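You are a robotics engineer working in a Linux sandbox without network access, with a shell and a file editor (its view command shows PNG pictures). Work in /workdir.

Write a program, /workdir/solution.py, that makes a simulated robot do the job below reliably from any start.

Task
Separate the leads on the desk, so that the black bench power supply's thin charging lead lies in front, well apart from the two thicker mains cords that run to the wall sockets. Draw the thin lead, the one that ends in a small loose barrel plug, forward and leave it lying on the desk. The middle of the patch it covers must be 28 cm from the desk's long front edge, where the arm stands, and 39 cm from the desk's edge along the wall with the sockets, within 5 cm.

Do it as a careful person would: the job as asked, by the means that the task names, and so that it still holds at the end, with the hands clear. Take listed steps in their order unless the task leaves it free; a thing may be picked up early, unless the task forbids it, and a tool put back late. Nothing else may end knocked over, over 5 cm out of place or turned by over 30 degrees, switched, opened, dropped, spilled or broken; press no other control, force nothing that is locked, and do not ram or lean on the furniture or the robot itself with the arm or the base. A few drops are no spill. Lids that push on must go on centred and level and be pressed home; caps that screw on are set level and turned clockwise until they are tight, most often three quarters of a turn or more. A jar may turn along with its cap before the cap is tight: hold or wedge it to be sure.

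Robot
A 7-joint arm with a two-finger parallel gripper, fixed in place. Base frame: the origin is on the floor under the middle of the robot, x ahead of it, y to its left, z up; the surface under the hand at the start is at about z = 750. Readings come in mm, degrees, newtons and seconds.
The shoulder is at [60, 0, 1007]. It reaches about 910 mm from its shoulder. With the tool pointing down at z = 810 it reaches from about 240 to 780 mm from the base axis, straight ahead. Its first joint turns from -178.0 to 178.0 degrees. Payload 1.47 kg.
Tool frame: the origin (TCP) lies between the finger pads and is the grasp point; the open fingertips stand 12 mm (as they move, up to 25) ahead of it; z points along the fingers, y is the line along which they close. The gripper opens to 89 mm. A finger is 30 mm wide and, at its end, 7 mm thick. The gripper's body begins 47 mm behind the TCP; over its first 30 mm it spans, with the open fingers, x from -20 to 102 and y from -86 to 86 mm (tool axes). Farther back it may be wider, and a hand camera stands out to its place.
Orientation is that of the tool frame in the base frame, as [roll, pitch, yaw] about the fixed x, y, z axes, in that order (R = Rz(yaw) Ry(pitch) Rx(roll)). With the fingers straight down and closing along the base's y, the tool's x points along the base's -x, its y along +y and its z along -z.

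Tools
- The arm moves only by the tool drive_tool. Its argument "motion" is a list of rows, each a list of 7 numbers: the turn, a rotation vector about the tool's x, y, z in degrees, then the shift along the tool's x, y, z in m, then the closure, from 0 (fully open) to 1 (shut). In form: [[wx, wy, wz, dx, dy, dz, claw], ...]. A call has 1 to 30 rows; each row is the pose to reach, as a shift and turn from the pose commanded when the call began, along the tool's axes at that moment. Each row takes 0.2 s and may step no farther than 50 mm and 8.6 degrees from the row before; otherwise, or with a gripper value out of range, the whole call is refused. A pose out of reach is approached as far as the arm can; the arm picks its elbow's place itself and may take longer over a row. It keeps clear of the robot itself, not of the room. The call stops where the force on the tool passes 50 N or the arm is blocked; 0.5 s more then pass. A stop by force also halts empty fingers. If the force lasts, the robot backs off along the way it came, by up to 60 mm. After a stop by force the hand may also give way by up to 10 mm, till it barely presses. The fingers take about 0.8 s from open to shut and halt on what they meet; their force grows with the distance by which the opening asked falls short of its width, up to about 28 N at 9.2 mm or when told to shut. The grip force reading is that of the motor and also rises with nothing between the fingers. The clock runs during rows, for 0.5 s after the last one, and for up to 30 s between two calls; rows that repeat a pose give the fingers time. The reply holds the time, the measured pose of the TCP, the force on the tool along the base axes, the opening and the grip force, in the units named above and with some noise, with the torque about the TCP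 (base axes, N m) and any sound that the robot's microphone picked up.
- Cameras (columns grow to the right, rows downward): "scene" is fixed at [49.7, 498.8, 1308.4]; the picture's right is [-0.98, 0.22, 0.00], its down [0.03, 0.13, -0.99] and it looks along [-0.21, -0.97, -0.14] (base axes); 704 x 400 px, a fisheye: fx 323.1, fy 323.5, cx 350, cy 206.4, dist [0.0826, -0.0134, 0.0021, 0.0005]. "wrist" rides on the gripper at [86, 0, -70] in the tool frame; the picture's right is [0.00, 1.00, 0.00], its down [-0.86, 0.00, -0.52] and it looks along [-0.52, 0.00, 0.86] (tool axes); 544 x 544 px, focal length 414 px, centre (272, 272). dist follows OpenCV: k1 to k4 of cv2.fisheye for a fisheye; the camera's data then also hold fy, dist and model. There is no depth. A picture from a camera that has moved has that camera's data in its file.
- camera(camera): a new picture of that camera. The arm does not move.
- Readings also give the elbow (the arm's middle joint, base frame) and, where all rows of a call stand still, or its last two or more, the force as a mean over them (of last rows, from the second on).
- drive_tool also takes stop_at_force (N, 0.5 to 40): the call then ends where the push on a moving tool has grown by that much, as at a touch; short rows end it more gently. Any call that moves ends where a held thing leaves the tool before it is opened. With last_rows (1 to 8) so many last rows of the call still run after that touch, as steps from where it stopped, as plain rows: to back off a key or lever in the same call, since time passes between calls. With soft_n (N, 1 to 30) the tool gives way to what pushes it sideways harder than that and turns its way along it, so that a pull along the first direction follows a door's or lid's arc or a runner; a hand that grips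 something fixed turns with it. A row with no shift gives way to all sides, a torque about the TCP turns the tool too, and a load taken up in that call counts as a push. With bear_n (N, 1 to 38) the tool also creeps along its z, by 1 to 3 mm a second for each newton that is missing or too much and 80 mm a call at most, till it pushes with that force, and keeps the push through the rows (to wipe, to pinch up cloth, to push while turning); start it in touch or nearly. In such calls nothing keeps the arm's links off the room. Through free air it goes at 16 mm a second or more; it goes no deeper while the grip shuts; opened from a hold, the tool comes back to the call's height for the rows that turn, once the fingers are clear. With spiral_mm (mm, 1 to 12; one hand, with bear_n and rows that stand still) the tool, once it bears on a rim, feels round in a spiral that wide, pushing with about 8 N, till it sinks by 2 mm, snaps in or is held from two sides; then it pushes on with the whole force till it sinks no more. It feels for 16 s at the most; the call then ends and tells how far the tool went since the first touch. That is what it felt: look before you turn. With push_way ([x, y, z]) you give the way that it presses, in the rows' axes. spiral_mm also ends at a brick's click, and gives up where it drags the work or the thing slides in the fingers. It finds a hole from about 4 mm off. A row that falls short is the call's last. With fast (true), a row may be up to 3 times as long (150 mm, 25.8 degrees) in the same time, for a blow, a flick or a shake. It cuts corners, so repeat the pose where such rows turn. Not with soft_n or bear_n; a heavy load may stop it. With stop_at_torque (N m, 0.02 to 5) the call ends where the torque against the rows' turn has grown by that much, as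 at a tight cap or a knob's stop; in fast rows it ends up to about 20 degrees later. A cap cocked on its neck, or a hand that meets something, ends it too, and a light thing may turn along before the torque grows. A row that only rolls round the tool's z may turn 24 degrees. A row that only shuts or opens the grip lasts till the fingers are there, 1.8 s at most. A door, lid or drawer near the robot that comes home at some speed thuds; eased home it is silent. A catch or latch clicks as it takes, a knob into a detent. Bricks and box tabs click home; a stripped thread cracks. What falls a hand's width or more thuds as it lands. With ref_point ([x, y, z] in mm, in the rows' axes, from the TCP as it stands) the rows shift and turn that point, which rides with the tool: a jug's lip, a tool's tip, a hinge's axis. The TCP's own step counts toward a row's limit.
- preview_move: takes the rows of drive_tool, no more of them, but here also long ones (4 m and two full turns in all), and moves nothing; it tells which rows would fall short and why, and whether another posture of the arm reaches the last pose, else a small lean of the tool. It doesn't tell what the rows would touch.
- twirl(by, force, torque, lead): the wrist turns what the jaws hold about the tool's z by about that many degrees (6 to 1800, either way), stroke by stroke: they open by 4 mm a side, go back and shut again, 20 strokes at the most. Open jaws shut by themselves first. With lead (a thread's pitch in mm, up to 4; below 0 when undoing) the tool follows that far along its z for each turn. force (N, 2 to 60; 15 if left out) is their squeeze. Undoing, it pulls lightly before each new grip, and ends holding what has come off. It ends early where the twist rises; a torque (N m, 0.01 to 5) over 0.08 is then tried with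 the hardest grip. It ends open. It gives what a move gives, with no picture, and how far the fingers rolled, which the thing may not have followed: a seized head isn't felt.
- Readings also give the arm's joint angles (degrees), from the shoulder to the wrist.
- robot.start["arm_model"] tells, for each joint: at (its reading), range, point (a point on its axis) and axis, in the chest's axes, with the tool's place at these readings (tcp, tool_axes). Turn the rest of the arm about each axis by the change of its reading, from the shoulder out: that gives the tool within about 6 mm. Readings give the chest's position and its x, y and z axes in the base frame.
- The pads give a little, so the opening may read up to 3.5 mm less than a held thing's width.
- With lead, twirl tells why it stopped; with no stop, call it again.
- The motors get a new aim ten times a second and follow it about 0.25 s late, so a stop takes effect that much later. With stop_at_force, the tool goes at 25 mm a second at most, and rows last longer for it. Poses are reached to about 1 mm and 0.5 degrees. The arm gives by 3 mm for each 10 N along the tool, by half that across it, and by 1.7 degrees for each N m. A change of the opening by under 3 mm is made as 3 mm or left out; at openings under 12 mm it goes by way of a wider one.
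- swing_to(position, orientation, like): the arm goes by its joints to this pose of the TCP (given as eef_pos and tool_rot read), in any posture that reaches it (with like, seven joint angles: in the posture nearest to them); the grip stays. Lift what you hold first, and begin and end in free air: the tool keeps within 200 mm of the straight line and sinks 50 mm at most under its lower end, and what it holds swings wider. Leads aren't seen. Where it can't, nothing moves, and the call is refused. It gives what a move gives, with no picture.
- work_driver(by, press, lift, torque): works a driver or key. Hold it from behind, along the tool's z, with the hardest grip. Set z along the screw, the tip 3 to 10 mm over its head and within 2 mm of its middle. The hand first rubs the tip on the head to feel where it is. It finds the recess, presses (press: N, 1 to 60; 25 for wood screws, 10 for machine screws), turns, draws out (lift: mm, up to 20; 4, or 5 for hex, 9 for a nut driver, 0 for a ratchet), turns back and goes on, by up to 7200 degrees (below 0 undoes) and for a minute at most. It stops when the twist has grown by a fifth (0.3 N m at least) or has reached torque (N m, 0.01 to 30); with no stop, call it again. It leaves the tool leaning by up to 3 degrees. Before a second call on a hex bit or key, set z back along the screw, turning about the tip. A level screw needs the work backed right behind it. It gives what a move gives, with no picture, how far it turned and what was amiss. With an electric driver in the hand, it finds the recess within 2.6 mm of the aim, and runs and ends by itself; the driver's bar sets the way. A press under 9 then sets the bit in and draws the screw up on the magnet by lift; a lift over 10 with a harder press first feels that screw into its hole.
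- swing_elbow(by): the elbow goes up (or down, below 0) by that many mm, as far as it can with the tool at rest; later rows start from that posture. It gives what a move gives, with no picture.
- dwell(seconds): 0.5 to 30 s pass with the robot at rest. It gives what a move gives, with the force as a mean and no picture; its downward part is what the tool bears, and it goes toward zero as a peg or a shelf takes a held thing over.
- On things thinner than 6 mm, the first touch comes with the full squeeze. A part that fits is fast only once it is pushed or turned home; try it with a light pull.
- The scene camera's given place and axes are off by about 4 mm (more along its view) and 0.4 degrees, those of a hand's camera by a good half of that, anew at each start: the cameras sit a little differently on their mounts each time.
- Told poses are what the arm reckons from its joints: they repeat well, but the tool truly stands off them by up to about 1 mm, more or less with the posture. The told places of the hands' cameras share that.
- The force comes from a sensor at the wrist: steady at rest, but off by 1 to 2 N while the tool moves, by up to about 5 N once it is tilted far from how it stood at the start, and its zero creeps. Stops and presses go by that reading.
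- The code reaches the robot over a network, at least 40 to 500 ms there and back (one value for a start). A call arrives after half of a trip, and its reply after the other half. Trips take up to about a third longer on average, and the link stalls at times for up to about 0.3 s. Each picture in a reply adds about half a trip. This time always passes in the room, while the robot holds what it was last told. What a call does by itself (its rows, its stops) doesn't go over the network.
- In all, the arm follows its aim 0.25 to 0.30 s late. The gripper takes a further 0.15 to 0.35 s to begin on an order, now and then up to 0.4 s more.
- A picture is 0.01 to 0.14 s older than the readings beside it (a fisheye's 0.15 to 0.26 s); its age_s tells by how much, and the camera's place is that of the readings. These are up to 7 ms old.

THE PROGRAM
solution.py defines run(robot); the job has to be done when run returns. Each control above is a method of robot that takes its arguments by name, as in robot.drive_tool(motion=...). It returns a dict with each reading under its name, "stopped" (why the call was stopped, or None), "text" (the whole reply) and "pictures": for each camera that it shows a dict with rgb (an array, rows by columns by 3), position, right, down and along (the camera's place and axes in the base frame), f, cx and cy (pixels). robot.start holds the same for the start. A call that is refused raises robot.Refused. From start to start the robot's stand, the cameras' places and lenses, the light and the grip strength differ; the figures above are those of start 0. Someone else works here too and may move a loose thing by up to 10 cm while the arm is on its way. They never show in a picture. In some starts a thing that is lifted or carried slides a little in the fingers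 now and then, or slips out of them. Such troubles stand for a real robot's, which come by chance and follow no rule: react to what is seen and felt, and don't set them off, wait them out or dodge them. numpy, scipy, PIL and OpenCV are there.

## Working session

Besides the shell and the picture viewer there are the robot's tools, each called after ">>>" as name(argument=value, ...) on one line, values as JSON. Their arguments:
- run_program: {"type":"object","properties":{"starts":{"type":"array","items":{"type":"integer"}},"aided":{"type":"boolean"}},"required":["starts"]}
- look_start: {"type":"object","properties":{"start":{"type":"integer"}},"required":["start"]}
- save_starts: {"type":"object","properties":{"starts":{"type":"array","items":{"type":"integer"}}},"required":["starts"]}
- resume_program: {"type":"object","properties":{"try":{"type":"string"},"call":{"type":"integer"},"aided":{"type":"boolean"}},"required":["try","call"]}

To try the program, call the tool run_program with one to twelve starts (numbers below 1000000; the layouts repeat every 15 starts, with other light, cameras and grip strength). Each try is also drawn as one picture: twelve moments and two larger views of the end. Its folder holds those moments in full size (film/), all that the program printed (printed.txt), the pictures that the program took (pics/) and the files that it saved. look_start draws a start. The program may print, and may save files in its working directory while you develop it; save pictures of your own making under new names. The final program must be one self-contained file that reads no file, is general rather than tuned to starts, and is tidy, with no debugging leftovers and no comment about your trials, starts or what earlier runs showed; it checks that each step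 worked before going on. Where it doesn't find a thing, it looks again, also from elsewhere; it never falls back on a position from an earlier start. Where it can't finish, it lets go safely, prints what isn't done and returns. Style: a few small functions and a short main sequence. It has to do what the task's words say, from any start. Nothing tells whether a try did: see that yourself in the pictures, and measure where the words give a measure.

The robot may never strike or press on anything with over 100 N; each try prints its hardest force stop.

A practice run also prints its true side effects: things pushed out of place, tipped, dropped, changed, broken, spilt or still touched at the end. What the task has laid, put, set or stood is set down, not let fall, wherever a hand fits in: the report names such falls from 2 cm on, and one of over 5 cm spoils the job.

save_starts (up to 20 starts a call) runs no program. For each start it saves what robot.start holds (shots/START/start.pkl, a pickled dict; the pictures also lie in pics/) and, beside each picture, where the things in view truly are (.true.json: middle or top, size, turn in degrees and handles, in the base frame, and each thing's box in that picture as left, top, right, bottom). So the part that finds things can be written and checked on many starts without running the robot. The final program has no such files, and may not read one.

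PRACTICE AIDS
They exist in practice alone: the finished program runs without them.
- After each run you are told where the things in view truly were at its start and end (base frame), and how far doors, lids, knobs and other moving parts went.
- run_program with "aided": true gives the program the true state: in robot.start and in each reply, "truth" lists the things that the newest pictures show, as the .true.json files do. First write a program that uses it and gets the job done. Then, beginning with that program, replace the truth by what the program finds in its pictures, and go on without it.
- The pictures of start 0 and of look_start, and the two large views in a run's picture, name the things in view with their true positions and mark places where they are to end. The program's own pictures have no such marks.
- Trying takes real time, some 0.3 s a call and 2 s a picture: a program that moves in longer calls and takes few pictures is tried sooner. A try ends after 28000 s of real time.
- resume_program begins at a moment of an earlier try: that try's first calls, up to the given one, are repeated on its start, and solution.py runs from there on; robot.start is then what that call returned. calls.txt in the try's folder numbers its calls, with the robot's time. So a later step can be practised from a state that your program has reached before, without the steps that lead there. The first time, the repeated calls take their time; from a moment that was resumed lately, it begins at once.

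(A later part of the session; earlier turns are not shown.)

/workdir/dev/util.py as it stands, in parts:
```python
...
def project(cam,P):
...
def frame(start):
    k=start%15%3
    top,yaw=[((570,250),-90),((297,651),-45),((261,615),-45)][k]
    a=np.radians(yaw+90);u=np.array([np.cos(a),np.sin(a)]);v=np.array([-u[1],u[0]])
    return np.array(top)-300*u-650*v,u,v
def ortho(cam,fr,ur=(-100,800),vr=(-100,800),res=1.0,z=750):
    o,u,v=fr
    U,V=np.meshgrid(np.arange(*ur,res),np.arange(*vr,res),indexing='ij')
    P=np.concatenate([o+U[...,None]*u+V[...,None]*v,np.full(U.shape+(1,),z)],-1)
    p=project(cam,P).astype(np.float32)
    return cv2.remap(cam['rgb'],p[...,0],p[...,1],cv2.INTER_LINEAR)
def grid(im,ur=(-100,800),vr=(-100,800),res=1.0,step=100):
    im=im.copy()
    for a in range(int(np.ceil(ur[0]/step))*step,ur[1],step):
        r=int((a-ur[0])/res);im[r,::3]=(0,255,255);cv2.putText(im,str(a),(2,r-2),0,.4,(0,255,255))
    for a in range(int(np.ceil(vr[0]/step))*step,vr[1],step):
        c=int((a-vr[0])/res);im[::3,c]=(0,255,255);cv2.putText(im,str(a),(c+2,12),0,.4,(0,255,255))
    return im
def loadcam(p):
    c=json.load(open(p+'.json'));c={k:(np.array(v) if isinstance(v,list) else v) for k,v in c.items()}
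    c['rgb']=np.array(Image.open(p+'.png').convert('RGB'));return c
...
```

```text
move [554. 535. 790.] -> [556.7, 535.0, 807.9] [179.4, -3.8, 72.4] F [-0.4, -0.9, 2.0] w 30.8 0.2 stop stopped in row 4: the force on the tool passed its limit at 50 N (the readings are from after the stop); the commanded pose is now the measured one j [38.7, 67.1, 21.3, 41.7, -19.7, 69.9, -19.3] [] t 20.4
move [554. 535. 765.] -> [556.5, 535.0, 808.0] [179.3, -3.8, 72.4] F [0.0, -0.3, 1.1] w 30.8 0.1 stop stopped in row 2: the force on the tool changed by as much as was asked; the commanded pose now lies on the row's line, as far along as the tool got j [38.7, 66.9, 21.2, 42.1, -19.8, 69.7, -19.1] [] t 21.7
move [554. 535. 809.] -> [554.3, 535.5, 808.8] [179.2, -3.8, 72.4] F [0.1, -0.2, -0.2] w 30.8 0.1 stop None j [38.7, 66.4, 21.3, 43.0, -19.8, 69.4, -18.8] [] t 22.7
grip 1.0 [554.4, 535.5, 809.0] F [0.0, 0.0, -0.2] w 0.0 19.5 None
grip 1.0 [554.4, 535.5, 809.0] F [0.1, -0.1, 0.0] w 0.0 18.2 None
move [554. 535. 814.] -> [554.6, 535.7, 814.0] [179.2, -3.8, 72.4] F [0.0, -0.2, 0.1] w 0.0 18.6 stop None j [38.7, 66.0, 21.3, 42.8, -19.7, 69.8, -18.8] [] t 26.3
move [481. 326. 814.] -> [480.1, 325.3, 814.8] [-179.8, 0.3, 74.8] F [-0.1, 0.2, -0.2] w 0.0 18.7 stop None j [13.9, 25.5, 25.7, 112.7, -15.3, 45.4, -26.5] [] t 31.7
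move [481. 326. 810.] -> [480.5, 325.7, 809.4] [-179.8, 0.3, 74.8] F [0.0, 0.0, -0.1] w 0.0 18.7 stop None j [14.1, 26.2, 25.4, 112.6, -15.7, 44.8, -26.2] [] t 33.0
grip 0.7 [480.6, 325.6, 809.5] F [-0.1, 0.1, -0.1] w 26.7 0.0 None
move [481. 326. 900.] -> [480.0, 326.1, 900.8] [-179.9, 0.2, 74.8] F [0.0, 0.0, -0.1] w 26.7 0.0 stop None j [12.1, 17.6, 28.3, 108.2, -9.9, 56.9, -30.0] [] t 36.9
move [ 468.  426. 1066.] -> [468.7, 426.4, 1064.6] [-179.8, -31.0, 44.8] F [0.4, 0.0, 0.6] w 88.8 0.1 stop None j [15.0, 0.1, 31.3, 113.0, -1.1, 35.9, 2.3] [] t 38.9
   TRUTH {'name': 'charging lead', 'centre': [562.0, 519.0, 753.0], 'corners': [[682.0, 515.0, 752.0], [472.0, 627.0, 770.0], [440.0, 535.0, 756.0], [659.0, 451.0, 752.0]], 'top_z': 770.0}
   TRUTH {'name': 'charging plug', 'centre': [421.0, 549.0, 756.0], 'size': [12.0, 10.0, 40.0], 'yaw': 53.0, 'tilt': 90, 'foot_top_z': [750.0, 762.0]}

start 18: the program crashed; ended at 2 s after 2 calls; force stops 0; side effects: none; picture: runs/007_start18/film.png
truly, at the start (base frame, mm): charging lead middle [665.0, -31.0, 753.0]; spare netbook keyboard middle [335.0, -230.0, 752.0], turned -86.0 degrees; carton flap middle [581.0, -293.0, 848.0], turned to -0.0 degrees (shut 0.0, open 120.0); power unit carton middle [585.0, -285.0, 799.0], turned -28.0 degrees; bench power supply plug middle [750.0, -438.0, 880.0], turned 180.0 degrees; toothbrush middle [392.0, 17.0, 756.0], turned 21.0 degrees
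truly, at the end (base frame, mm): charging lead middle [665.0, -31.0, 753.0]; spare netbook keyboard middle [335.0, -230.0, 752.0], turned -86.0 degrees; carton flap middle [581.0, -293.0, 848.0], turned to -0.0 degrees (shut 0.0, open 120.0)
truly, parts that move: carton flap turns from 0 (shut) to 120 (open) degrees: -0 at the start, -0 to -0 on the way, -0 at the end
move [ 223. -229. 1100.] -> [222.9, -228.9, 1099.7] [-179.8, 0.2, -180.0] F [0.2, -0.1, -0.3] w 88.8 0.1 stop None j [-51.1, -38.0, -2.3, 128.3, -1.4, 89.5, 127.1] [] t 1.8
Traceback (most recent call last):
  File "solution.py", line 65, in run
    swing(a,*campose(360*e+[0,0,1250],b),[float(b),-30,0,110,0,70,0]); shot(a)
    ~~~~~^^^^^^^^^^^^^^^^^^^^^^^^^^^^^^^^^^^^^^^^^^^^^^^^^^^^^^^^^^^^
  File "solution.py", line 39, in swing
    a.last=a.r.swing_to(position=[float(x) for x in p],orientation=[float(x) for x in R.as_euler('xyz',degrees=True)],like=like)
           ~~~~~~~~~~~~^^^^^^^^^^^^^^^^^^^^^^^^^^^^^^^^^^^^^^^^^^^^^^^^^^^^^^^^^^^^^^^^^^^^^^^^^^^^^^^^^^^^^^^^^^^^^^^^^^^^^^^^^
Refused: it found no way there; nothing moved

start 19: the program ran to its end; ended at 42 s after 25 calls; force stops 0; side effects: none; picture: runs/007_start19/film.png
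truly, at the start (base frame, mm): charging lead middle [562.0, 519.0, 753.0]; repair desk top [297.0, 651.0, 750.0], turned -45.0 degrees; screw tin middle [162.0, 536.0, 764.0], turned -45.0 degrees; rubber pad middle [190.0, 524.0, 753.0], turned 40.0 degrees; long flat screwdriver middle [-79.0, 631.0, 763.0], turned -45.0 degrees; precision screwdriver middle [44.0, 609.0, 761.0], turned -21.0 degrees; dusting brush middle [282.0, 379.0, 756.0], turned 68.0 degrees; toothbrush middle [336.0, 360.0, 756.0], turned 66.0 degrees; hex bit middle [269.0, 596.0, 766.0], turned -16.0 degrees; bit case lid middle [299.0, 591.0, 781.0], turned to -0.0 degrees (shut 0.0, open 125.0); star bit middle [275.0, 615.0, 766.0], turned -16.0 degrees; bit case middle [305.0, 595.0, 760.0], turned -16.0 degrees; star bit middle [285.0, 613.0, 766.0], turned -16.0 degrees
truly, at the end (base frame, mm): charging lead middle [563.0, 519.0, 753.0]; repair desk top [297.0, 651.0, 750.0], turned -45.0 degrees; voltage dial middle [526.0, 638.0, 842.0], turned to 0.0 degrees (shut 0.0, open 240.0); charging plug middle [421.0, 549.0, 756.0], turned 53.0 degrees; carton flap middle [688.0, 275.0, 848.0], turned to -0.0 degrees (shut 0.0, open 120.0); toothbrush middle [336.0, 360.0, 756.0], turned 66.0 degrees; power supply switch middle [472.0, 689.0, 837.0], turned to -12.0 degrees (shut -12.0, open 12.0); dusting brush middle [282.0, 379.0, 756.0], turned 68.0 degrees; cross bit middle [298.0, 545.0, 766.0], turned -16.0 degrees; bit case lid middle [299.0, 591.0, 781.0], turned to -0.0 degrees (shut 0.0, open 125.0); flat bit middle [304.0, 564.0, 766.0], turned -16.0 degrees; cross bit middle [288.0, 548.0, 766.0], turned -16.0 degrees; hex bit middle [309.0, 584.0, 766.0], turned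 -16.0 degrees; flat bit middle [293.0, 567.0, 766.0], turned -16.0 degrees; cross bit middle [278.0, 551.0, 766.0], turned -16.0 degrees; hex bit middle [299.0, 587.0, 766.0], turned -16.0 degrees
truly, parts that move: bit case lid turns from 0 (shut) to 125 (open) degrees: -0 at the start, -0 to -0 on the way, -0 at the end; voltage dial turns from 0 (shut) to 240 (open) degrees: 0 at the start, 0 to 0 on the way, 0 at the end; power supply switch turns from -12 (shut) to 12 (open) degrees: -12 at the start, -12 to -12 on the way, -12 at the end; carton flap turns from 0 (shut) to 120 (open) degrees: -0 at the start, -0 to -0 on the way, -0 at the end
40)
move [561. 488. 900.] -> [561.1, 488.2, 900.6] [-179.8, 0.0, 85.3] F [-0.1, 0.1, 0.0] w 31.3 0.0 stop None j [39.4, 57.4, 12.5, 41.8, -10.5, 81.8, -37.6] [] t 19.1
   TRUTH {'name': 'charging lead', 'centre': [562.0, 519.0, 753.0], 'corners': [[682.0, 515.0, 752.0], [472.0, 627.0, 770.0], [440.0, 535.0, 756.0], [659.0, 451.0, 752.0]], 'top_z': 770.0}
   TRUTH {'name': 'charging plug', 'centre': [421.0, 549.0, 756.0], 'size': [12.0, 10.0, 40.0], 'yaw': 53.0, 'tilt': 90, 'foot_top_z': [750.0, 762.0]}
move [561. 488. 790.] -> [561.3, 488.4, 789.6] [-179.7, 0.1, 85.3] F [-0.2, 0.2, -0.5] w 31.3 0.1 stop None j [38.3, 61.0, 12.1, 53.6, -11.4, 66.7, -36.5] [] t 21.1
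move [561. 488. 765.] -> [562.0, 488.2, 779.2] [-179.8, 0.0, 85.3] F [0.3, 0.0, 0.9] w 31.3 0.1 stop stopped in row 6: the force on the tool changed by as much as was asked; the commanded pose now lies on the row's line, as far along as the tool got j [38.2, 61.8, 12.0, 54.0, -11.5, 65.4, -36.5] [] t 23.2
move [561. 488. 780.] -> [561.4, 488.2, 779.8] [-179.8, 0.1, 85.3] F [0.1, 0.0, 0.1] w 31.3 0.2 stop None j [38.2, 61.7, 12.0, 54.0, -11.5, 65.5, -36.5] [] t 24.3
grip 1.0 [561.7, 488.1, 778.9] F [0.1, 0.0, 0.2] w 0.0 18.7 None
grip 1.0 [561.6, 488.0, 778.9] F [0.2, 0.2, 0.2] w 0.0 19.1 None
move [561. 488. 785.] -> [561.3, 489.1, 784.9] [-179.8, 0.0, 85.3] F [0.0, 0.1, -0.2] w 0.0 19.1 stop None j [38.3, 61.4, 12.0, 53.7, -11.4, 66.1, -36.4] [] t 29.1
move [438. 297. 785.] -> [437.6, 297.3, 785.5] [180.0, -0.1, 84.7] F [0.0, 0.1, 0.0] w 0.0 18.6 stop None j [23.1, 19.4, 15.0, 126.0, -8.4, 35.5, -40.5] [] t 34.5
move [438. 297. 781.] -> [438.8, 297.6, 780.6] [-179.9, 0.0, 84.8] F [0.1, 0.0, 0.1] w 0.0 18.5 stop None j [23.3, 20.3, 14.8, 125.7, -8.8, 35.0, -40.3] [] t 35.8
grip 0.7 [438.7, 297.6, 780.6] F [0.0, 0.0, 0.2] w 26.9 0.0 None
move [438. 297. 900.] -> [437.7, 297.4, 899.9] [-179.9, 0.0, 84.8] F [-0.1, 0.1, -0.3] w 26.9 0.0 stop None j [21.1, 6.8, 17.5, 120.7, -2.5, 52.8, -44.8] [] t 39.4
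move [ 468.  426. 1066.] -> [467.6, 426.7, 1066.4] [179.8, -31.1, 45.4] F [-0.2, -0.1, 0.0] w 88.8 0.0 stop None j [25.2, -0.1, 21.3, 112.9, -1.3, 36.1, 2.1] [] t 41.6
   TRUTH {'name': 'charging lead', 'centre': [563.0, 519.0, 753.0], 'corners': [[682.0, 515.0, 752.0], [472.0, 627.0, 770.0], [440.0, 535.0, 756.0], [659.0, 451.0, 752.0]], 'top_z': 770.0}
   TRUTH {'name': 'charging plug', 'centre': [421.0, 549.0, 756.0], 'size': [12.0, 10.0, 40.0], 'yaw': 53.0, 'tilt': 90, 'foot_top_z': [750.0, 762.0]}

start 23: the program ran to its end; ended at 41 s after 25 calls; force stops 0; side effects: none; picture: runs/007_start23/film.png
truly, at the start (base frame, mm): charging lead middle [527.0, 484.0, 753.0]; repair desk top [261.0, 615.0, 750.0], turned -45.0 degrees; dusting brush middle [246.0, 344.0, 756.0], turned 68.0 degrees; toothbrush middle [300.0, 325.0, 756.0], turned 66.0 degrees; case screw middle [126.0, 470.0, 753.0], turned -33.0 degrees; case screw middle [146.0, 487.0, 753.0], turned -75.0 degrees; rubber pad middle [154.0, 489.0, 753.0], turned 40.0 degrees; screw tin middle [126.0, 501.0, 764.0], turned -45.0 degrees; cross bit middle [232.0, 518.0, 766.0], turned -16.0 degrees; cross bit middle [242.0, 515.0, 766.0], turned -16.0 degrees; cross bit middle [222.0, 521.0, 766.0], turned -16.0 degrees; cross bit middle [252.0, 512.0, 766.0], turned -16.0 degrees; case screw middle [130.0, 504.0, 753.0], turned -133.0 degrees; bit case lid middle [264.0, 555.0, 781.0], turned to -0.0 degrees (shut 0.0, open 125.0); flat bit middle [238.0, 538.0, 766.0], turned -16.0 degrees; flat bit middle [248.0, 535.0, 766.0], turned -16.0 degrees
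truly, at the end (base frame, mm): charging lead middle [432.0, 399.0, 753.0]; repair desk top [261.0, 615.0, 750.0], turned -45.0 degrees; voltage dial middle [491.0, 602.0, 842.0], turned to 0.0 degrees (shut 0.0, open 240.0); charging plug middle [384.0, 516.0, 756.0], turned -5.0 degrees; carton flap middle [653.0, 240.0, 848.0], turned to -0.0 degrees (shut 0.0, open 120.0); toothbrush middle [300.0, 325.0, 756.0], turned 66.0 degrees; power supply switch middle [436.0, 654.0, 837.0], turned to -12.0 degrees (shut -12.0, open 12.0); dusting brush middle [246.0, 344.0, 756.0], turned 68.0 degrees; bit case lid middle [264.0, 555.0, 781.0], turned to -0.0 degrees (shut 0.0, open 125.0); flat bit middle [268.0, 529.0, 766.0], turned -16.0 degrees; hex bit middle [274.0, 549.0, 766.0], turned -16.0 degrees; flat bit middle [258.0, 532.0, 766.0], turned -16.0 degrees; cross bit middle [242.0, 515.0, 766.0], turned -16.0 degrees; hex bit middle [264.0, 552.0, 766.0], turned -16.0 degrees; power unit carton middle [650.0, 248.0, 799.0], turned 17.0 degrees; star bit middle [280.0, 568.0, 766.0], turned -16.0 degrees
truly, parts that move: bit case lid turns from 0 (shut) to 125 (open) degrees: -0 at the start, -0 to -0 on the way, -0 at the end; voltage dial turns from 0 (shut) to 240 (open) degrees: 0 at the start, 0 to 0 on the way, 0 at the end; power supply switch turns from -12 (shut) to 12 (open) degrees: -12 at the start, -12 to -12 on the way, -12 at the end; carton flap turns from 0 (shut) to 120 (open) degrees: -0 at the start, -0 to -0 on the way, -0 at the end
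 [608.8, 417.9, 899.7] [-179.9, -0.2, 165.2] F [0.7, -0.6, -0.5] w 31.1 0.1 stop None j [29.5, 53.1, 16.7, 50.1, -13.5, 78.5, -122.7] [] t 18.6
   TRUTH {'name': 'charging lead', 'centre': [527.0, 484.0, 753.0], 'corners': [[647.0, 480.0, 752.0], [437.0, 592.0, 770.0], [404.0, 500.0, 756.0], [624.0, 416.0, 752.0]], 'top_z': 770.0}
   TRUTH {'name': 'charging plug', 'centre': [386.0, 514.0, 756.0], 'size': [12.0, 10.0, 40.0], 'yaw': 53.0, 'tilt': 90, 'foot_top_z': [750.0, 762.0]}
move [610. 419. 790.] -> [609.6, 419.4, 789.4] [-179.8, -0.2, 165.1] F [-0.1, -0.1, -0.3] w 31.1 0.0 stop None j [29.8, 58.4, 13.9, 58.8, -13.1, 64.5, -122.1] [] t 20.4
move [610. 419. 765.] -> [610.6, 419.9, 775.2] [-179.9, -0.1, 165.1] F [-0.4, -0.3, 0.9] w 31.1 0.0 stop stopped in row 8: the force on the tool changed by as much as was asked; the commanded pose now lies on the row's line, as far along as the tool got j [29.8, 59.8, 13.9, 58.6, -13.4, 63.2, -122.0] [] t 22.7
move [610. 419. 776.] -> [609.4, 419.2, 775.9] [-179.9, -0.1, 165.1] F [0.0, 0.0, -0.4] w 31.1 0.1 stop None j [29.7, 59.2, 13.9, 59.5, -13.4, 62.9, -121.9] [] t 23.6
grip 1.0 [609.4, 419.2, 775.8] F [0.1, 0.0, -0.3] w 3.2 22.8 None
grip 1.0 [609.4, 419.2, 775.8] F [0.1, 0.0, -0.2] w 3.2 22.5 None
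move [610. 419. 781.] -> [609.1, 419.0, 781.2] [-179.9, -0.2, 165.1] F [-0.1, 0.0, -0.4] w 3.2 22.9 stop None j [29.6, 58.8, 14.0, 59.4, -13.3, 63.4, -122.0] [] t 27.3
move [424. 269. 781.] -> [423.9, 268.5, 780.4] [179.9, 0.0, 135.0] F [-0.1, -0.5, -0.2] w 3.2 22.5 stop None j [23.0, 15.7, 13.1, 132.5, -6.6, 32.2, -93.7] [] t 32.8
move [424. 269. 777.] -> [423.6, 268.6, 776.8] [179.9, 0.0, 135.0] F [0.0, 0.0, 0.0] w 3.2 22.4 stop None j [23.1, 16.2, 13.0, 132.6, -6.9, 31.8, -93.5] [] t 33.9
grip 0.7 [423.5, 268.6, 776.7] F [0.0, -0.3, 0.0] w 26.5 0.1 None
move [424. 269. 900.] -> [422.8, 268.1, 900.4] [179.9, 0.0, 135.0] F [-0.1, -0.4, -0.4] w 26.5 0.1 stop None j [21.2, 1.2, 15.3, 127.2, -0.4, 51.5, -98.2] [] t 37.6
move [ 432.  390. 1066.] -> [432.8, 391.2, 1065.5] [-179.9, -31.0, 44.7] F [0.2, 0.3, 0.3] w 88.7 0.0 stop None j [18.5, -10.7, 26.7, 123.1, 7.2, 35.5, -3.3] [] t 40.7
   TRUTH {'name': 'charging lead', 'centre': [432.0, 399.0, 753.0], 'corners': [[437.0, 592.0, 770.0], [424.0, 578.0, 756.0], [435.0, 262.0, 752.0], [490.0, 287.0, 752.0]], 'top_z': 770.0}
   TRUTH {'name': 'charging plug', 'centre': [384.0, 516.0, 756.0], 'size': [12.0, 10.0, 40.0], 'yaw': -5.0, 'tilt': 90, 'foot_top_z': [750.0, 762.0]}

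start 31: the program ran to its end; ended at 36 s after 25 calls; force stops 0; side effects: none; picture: runs/007_start31/film.png
truly, at the start (base frame, mm): charging lead middle [562.0, 519.0, 753.0]; repair desk top [297.0, 651.0, 750.0], turned -45.0 degrees; spare netbook keyboard middle [470.0, 145.0, 752.0], turned -41.0 degrees; carton flap middle [688.0, 275.0, 848.0], turned to -0.0 degrees (shut 0.0, open 120.0); power unit carton middle [686.0, 283.0, 799.0], turned 17.0 degrees; toothbrush middle [336.0, 360.0, 756.0], turned 66.0 degrees
truly, at the end (base frame, mm): charging lead middle [521.0, 429.0, 753.0]; repair desk top [297.0, 651.0, 750.0], turned -45.0 degrees; voltage dial middle [526.0, 638.0, 842.0], turned to 0.0 degrees (shut 0.0, open 240.0); charging plug middle [428.0, 424.0, 756.0], turned 0.0 degrees; carton flap middle [688.0, 275.0, 848.0], turned to -0.0 degrees (shut 0.0, open 120.0); toothbrush middle [336.0, 360.0, 756.0], turned 66.0 degrees; power supply switch middle [472.0, 689.0, 837.0], turned to -12.0 degrees (shut -12.0, open 12.0); dusting brush middle [282.0, 379.0, 756.0], turned 68.0 degrees; cross bit middle [298.0, 545.0, 766.0], turned -16.0 degrees; bit case lid middle [299.0, 591.0, 781.0], turned to -0.0 degrees (shut 0.0, open 125.0); flat bit middle [304.0, 564.0, 766.0], turned -16.0 degrees; cross bit middle [288.0, 548.0, 766.0], turned -16.0 degrees; hex bit middle [309.0, 584.0, 766.0], turned -16.0 degrees; flat bit middle [293.0, 567.0, 766.0], turned -16.0 degrees; cross bit middle [278.0, 551.0, 766.0], turned -16.0 degrees; hex bit middle [299.0, 587.0, 766.0], turned -16.0 degrees
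truly, parts that move: carton flap turns from 0 (shut) to 120 (open) degrees: -0 at the start, -0 to -0 on the way, -0 at the end; bit case lid turns from 0 (shut) to 125 (open) degrees: -0 at the start, -0 to -0 on the way, -0 at the end; voltage dial turns from 0 (shut) to 240 (open) degrees: 0 at the start, 0 to 0 on the way, 0 at the end; power supply switch turns from -12 (shut) to 12 (open) degrees: -12 at the start, -12 to -12 on the way, -12 at the end
900.] -> [496.1, 497.6, 899.7] [-179.9, -0.2, 120.1] F [0.3, -0.2, -0.1] w 31.2 0.1 stop None j [32.5, 45.5, 27.0, 66.2, -19.6, 72.7, -61.9] [] t 15.8
   TRUTH {'name': 'charging lead', 'centre': [562.0, 519.0, 753.0], 'corners': [[682.0, 515.0, 752.0], [472.0, 627.0, 770.0], [440.0, 535.0, 756.0], [659.0, 451.0, 752.0]], 'top_z': 770.0}
   TRUTH {'name': 'charging plug', 'centre': [421.0, 549.0, 756.0], 'size': [12.0, 10.0, 40.0], 'yaw': 53.0, 'tilt': 90, 'foot_top_z': [750.0, 762.0]}
move [497. 498. 790.] -> [497.7, 498.3, 792.1] [-179.9, -0.2, 119.9] F [0.2, 0.1, -0.2] w 31.2 0.2 stop None j [32.5, 52.4, 24.7, 72.3, -22.2, 60.0, -60.1] [] t 17.9
move [497. 498. 765.] -> [497.5, 497.1, 775.1] [-179.9, -0.2, 119.9] F [0.2, 0.2, 0.3] w 31.2 0.2 stop stopped in row 8: the force on the tool changed by as much as was asked; the commanded pose now lies on the row's line, as far along as the tool got j [32.6, 53.6, 24.3, 73.0, -22.7, 58.1, -59.8] [] t 20.1
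move [497. 498. 776.] -> [497.2, 498.0, 775.1] [-179.9, -0.2, 119.9] F [0.0, 0.2, 0.5] w 31.2 0.0 stop None j [32.7, 53.7, 24.3, 72.9, -22.7, 58.1, -59.8] [] t 21.6
grip 1.0 [497.1, 498.0, 775.0] F [0.4, 0.5, 1.3] w 3.6 27.6 None
grip 1.0 [497.1, 497.9, 775.0] F [0.3, 0.7, 1.6] w 3.6 28.2 None
move [497. 498. 781.] -> [496.5, 497.2, 781.2] [-179.9, -0.2, 119.9] F [-0.1, 0.0, -0.1] w 3.6 27.6 stop None j [32.6, 53.0, 24.5, 73.1, -22.5, 58.6, -59.9] [] t 25.0
move [431. 333. 781.] -> [431.7, 332.6, 780.2] [-179.9, -0.2, 95.2] F [-0.3, 0.1, 0.2] w 3.6 28.5 stop None j [18.6, 24.1, 23.5, 121.5, -15.3, 37.1, -42.7] [] t 29.2
move [431. 333. 777.] -> [431.4, 333.7, 776.4] [-179.8, -0.1, 95.3] F [-0.4, 0.1, -0.5] w 3.6 27.7 stop None j [18.9, 24.7, 23.3, 121.4, -15.7, 36.8, -42.4] [] t 30.2
grip 0.7 [431.4, 333.3, 777.3] F [-0.3, 0.1, 0.1] w 26.4 0.0 None
move [431. 333. 900.] -> [430.7, 332.1, 899.5] [-179.9, -0.1, 95.3] F [-0.1, -0.2, -0.1] w 26.4 0.0 stop None j [15.1, 10.8, 27.9, 116.8, -6.0, 53.9, -49.1] [] t 33.4
move [ 468.  426. 1066.] -> [467.9, 427.4, 1065.4] [179.7, -31.1, 45.1] F [-0.3, 0.5, -0.2] w 88.3 0.0 stop None j [17.7, 0.0, 28.9, 113.0, -1.8, 35.9, 2.8] [] t 35.6
   TRUTH {'name': 'charging lead', 'centre': [521.0, 429.0, 753.0], 'corners': [[472.0, 627.0, 770.0], [470.0, 626.0, 766.0], [437.0, 315.0, 752.0], [595.0, 341.0, 752.0]], 'top_z': 770.0}
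   TRUTH {'name': 'charging plug', 'centre': [428.0, 424.0, 756.0], 'size': [12.0, 10.0, 40.0], 'yaw': 0.0, 'tilt': 90, 'foot_top_z': [750.0, 762.0]}
```

```bash
cd /workdir/dev; ls ../runs/007_start2/pics ../runs/007_start2/film | tr '\n' ' '; python3 -c "
from util import *
import glob
ims=[]
for i in (2,19):
    fs=sorted(glob.glob(f'../runs/007_start{i}/pics/*wrist.png'))
    c=loadcam(fs[-2][:-4]); im=c['rgb'].copy()
    o,u,v=frame(i); g,yaw={2:((400,386),-150),19:((372,348),-140)}[i]
    d=np.cos(np.radians(yaw))*u+np.sin(np.radians(yaw))*v; n=np.array([-d[1],d[0]]); p=o+g[0]*u+g[1]*v
    for s in (-1,1):
        q=np.array([np.r_[p+a*d+s*b*n,750] for a,b in ((-15,15.5),(15,15.5),(15,23),(-15,23))])
        cv2.polylines(im,[project(c,q).astype(np.int32)],True,(0,255,255),1)
    ims.append(im)
row1=np.hstack(ims+[loadcam(sorted(glob.glob('../runs/007_start15/pics/*wrist.png'))[-2][:-4])['rgb']])
ims=[]
for i in (0,1,15,23):
    fs=sorted(glob.glob(f'../runs/007_start{i}/pics/*wrist.png'))
    ims.append(grid(ortho(loadcam(fs[-1][:-4]),frame(i),(100,540),(170,578)),(100,540),(170,578)))
Image.fromarray(np.vstack([row1,np.hstack(ims)])).save('../pics/o.png')
"
```

```text
../runs/007_start2/film: 00_0s.png 01_5s.png 02_5s.png 03_10s.png 04_18s.png 05_18s.png 06_24s.png 07_24s.png 08_32s.png 09_38s.png 10_38s.png 11_38s.png  ../runs/007_start2/pics: 000_scene.json 000_scene.png 000_wrist.json 000_wrist.png 004_wrist.json 004_wrist.png 006_wrist.json 006_wrist.png 008_wrist.json 008_wrist.png 011_wrist.json 011_wrist.png 013_wrist.json 013_wrist.png 016_wrist.json 016_wrist.png 031_wrist.json 031_wrist.png 
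```

View /workdir/pics/o.png

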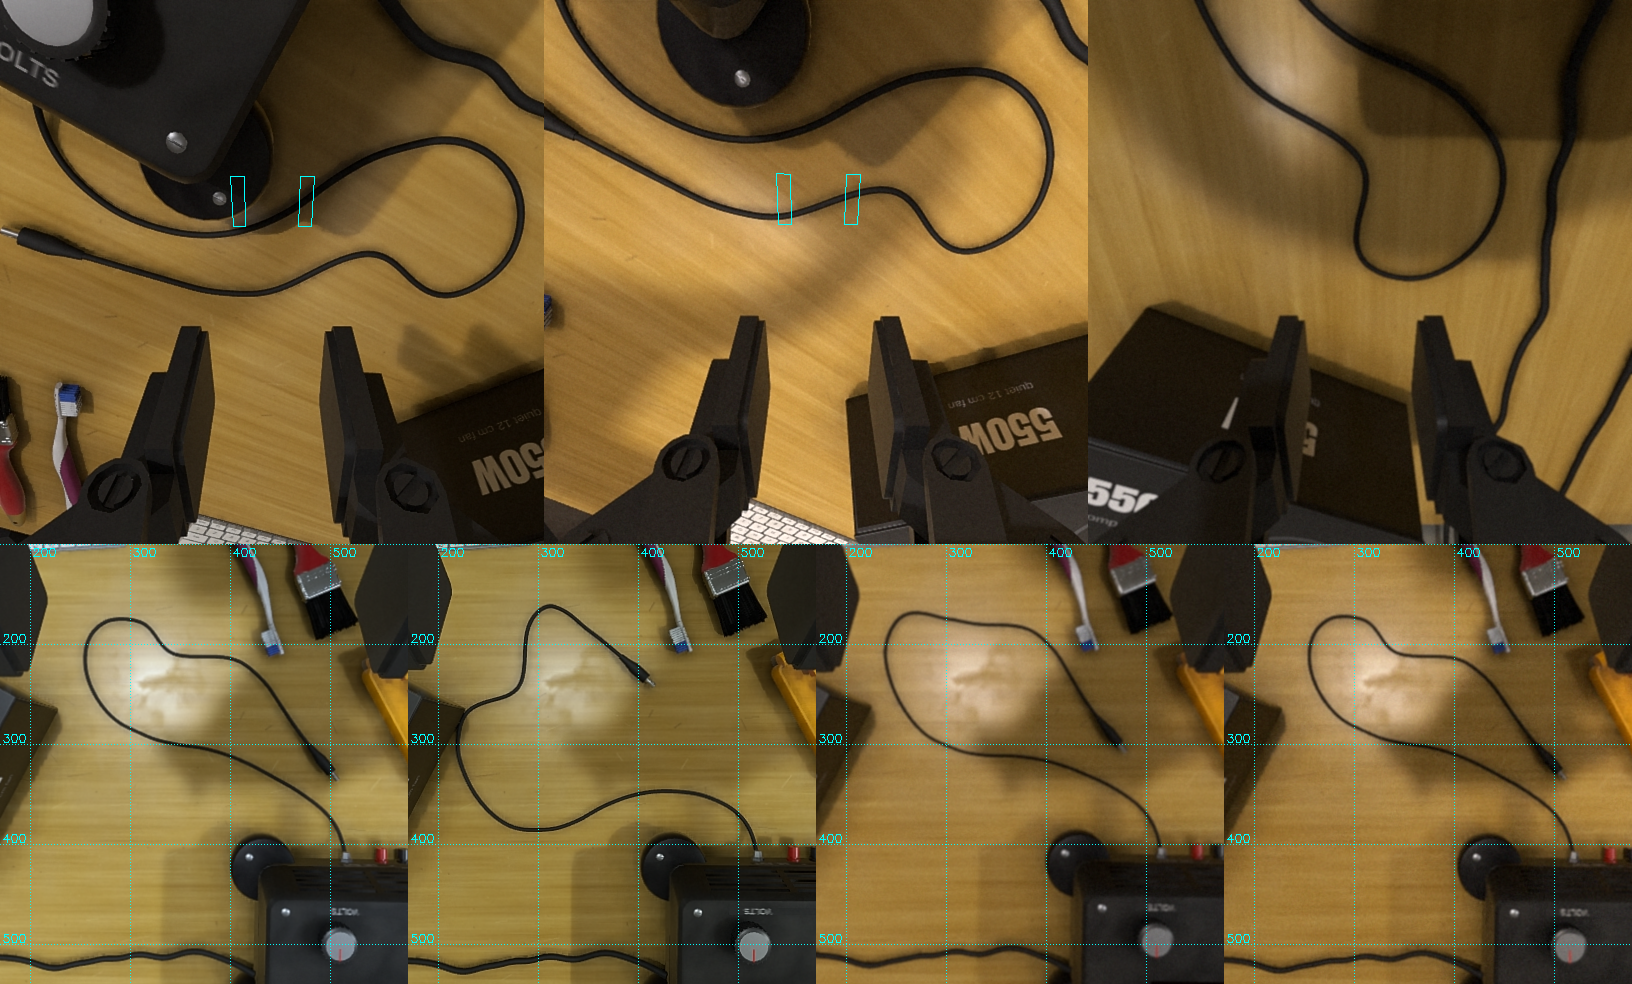

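```bash
cd /workdir/dev; cat > vis.py <<'E'
import cv2
import numpy as np
from scipy import ndimage

DESK_Z = 750.0

def unit(angle):
    return np.stack([np.cos(angle), np.sin(angle)], -1)

def disc(size):
    return cv2.getStructuringElement(cv2.MORPH_ELLIPSE, (size, size))

class Map:
    """A square of the desk's plane, one cell to the millimetre."""

    def __init__(self, centre, half):
        self.origin = np.asarray(centre[:2], float) - half
        self.xy = self.origin + np.moveaxis(np.mgrid[:2 * half, :2 * half], 0, -1)

    def flatten(self, cam, image, height=0.0):
        ray = np.dstack([self.xy, np.full(self.xy.shape[:2], DESK_Z + height)]) - cam["position"]
        scale = cam["f"] / np.maximum(ray @ cam["along"], 1e-3)
        col = cam["cx"] - 0.5 + scale * (ray @ cam["right"])
        row = cam["cy"] - 0.5 + scale * (ray @ cam["down"])
        return cv2.remap(image.astype(np.float32), col.astype(np.float32), row.astype(np.float32), cv2.INTER_LINEAR)

    def at(self, layer, points):
        return ndimage.map_coordinates(layer, np.moveaxis(points - self.origin, -1, 0), np.float32, order=1)

def past_fingers(cam):
    row, col = np.indices(cam["rgb"].shape[:2])
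    down, side = (row - cam["cy"]) / cam["f"], abs(col - cam["cx"]) / cam["f"]
    return (down < 0.15) | (side < 0.32)

def is_wood(rgb):
    red, green, blue = np.moveaxis(cv2.GaussianBlur(rgb.astype(np.float32), (0, 0), 1.0), -1, 0)
    warmth, ratio = red - blue, np.log((red + 10) / (blue + 10))
    warm = (warmth > 25) & (red - green < 0.6 * warmth) & (red > green)
    sample = warm & (ratio > 0.6)
    if sample.mean() < 0.02: return np.zeros_like(warm)
    return warm & (warmth > 0.45 * np.median(warmth[sample])) & (ratio < np.median(ratio[sample]) + 0.25)

def ink_of(cam):
    rgb = cv2.GaussianBlur(cam["rgb"].astype(np.float32), (0, 0), 0.7)
    size = int(16 * cam["f"] / (cam["position"][2] - DESK_Z)) | 1
    ground = cv2.morphologyEx(rgb, cv2.MORPH_CLOSE, disc(size))
    return (1 - rgb[..., 0] / (ground[..., 0] + 1)) * is_wood(ground) * past_fingers(cam)
E
python3 -c "
from util import *; from vis import *
import glob
rows=[]
for i in (0,2,15,16,19,31):
    fs=sorted(glob.glob(f'../runs/007_start{i}/pics/*wrist.png'))
    r=[]
    for f in [fs[k] for k in (1,2,3,4,7)]:
        c=loadcam(f[:-4]); im=c['rgb'].copy(); w=is_wood(im)&past_fingers(c)
        im[~w]=im[~w]*.5+np.array([0,0,127]); r.append(im)
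    r.append(np.repeat((ink_of(c).clip(0,1)*255).astype(np.uint8)[...,None],3,2))
    rows.append(np.hstack(r))
Image.fromarray(cv2.resize(np.vstack(rows),None,fx=.58,fy=.58,interpolation=cv2.INTER_AREA)).save('../pics/o.png')
"
```

```text
(no output)
```

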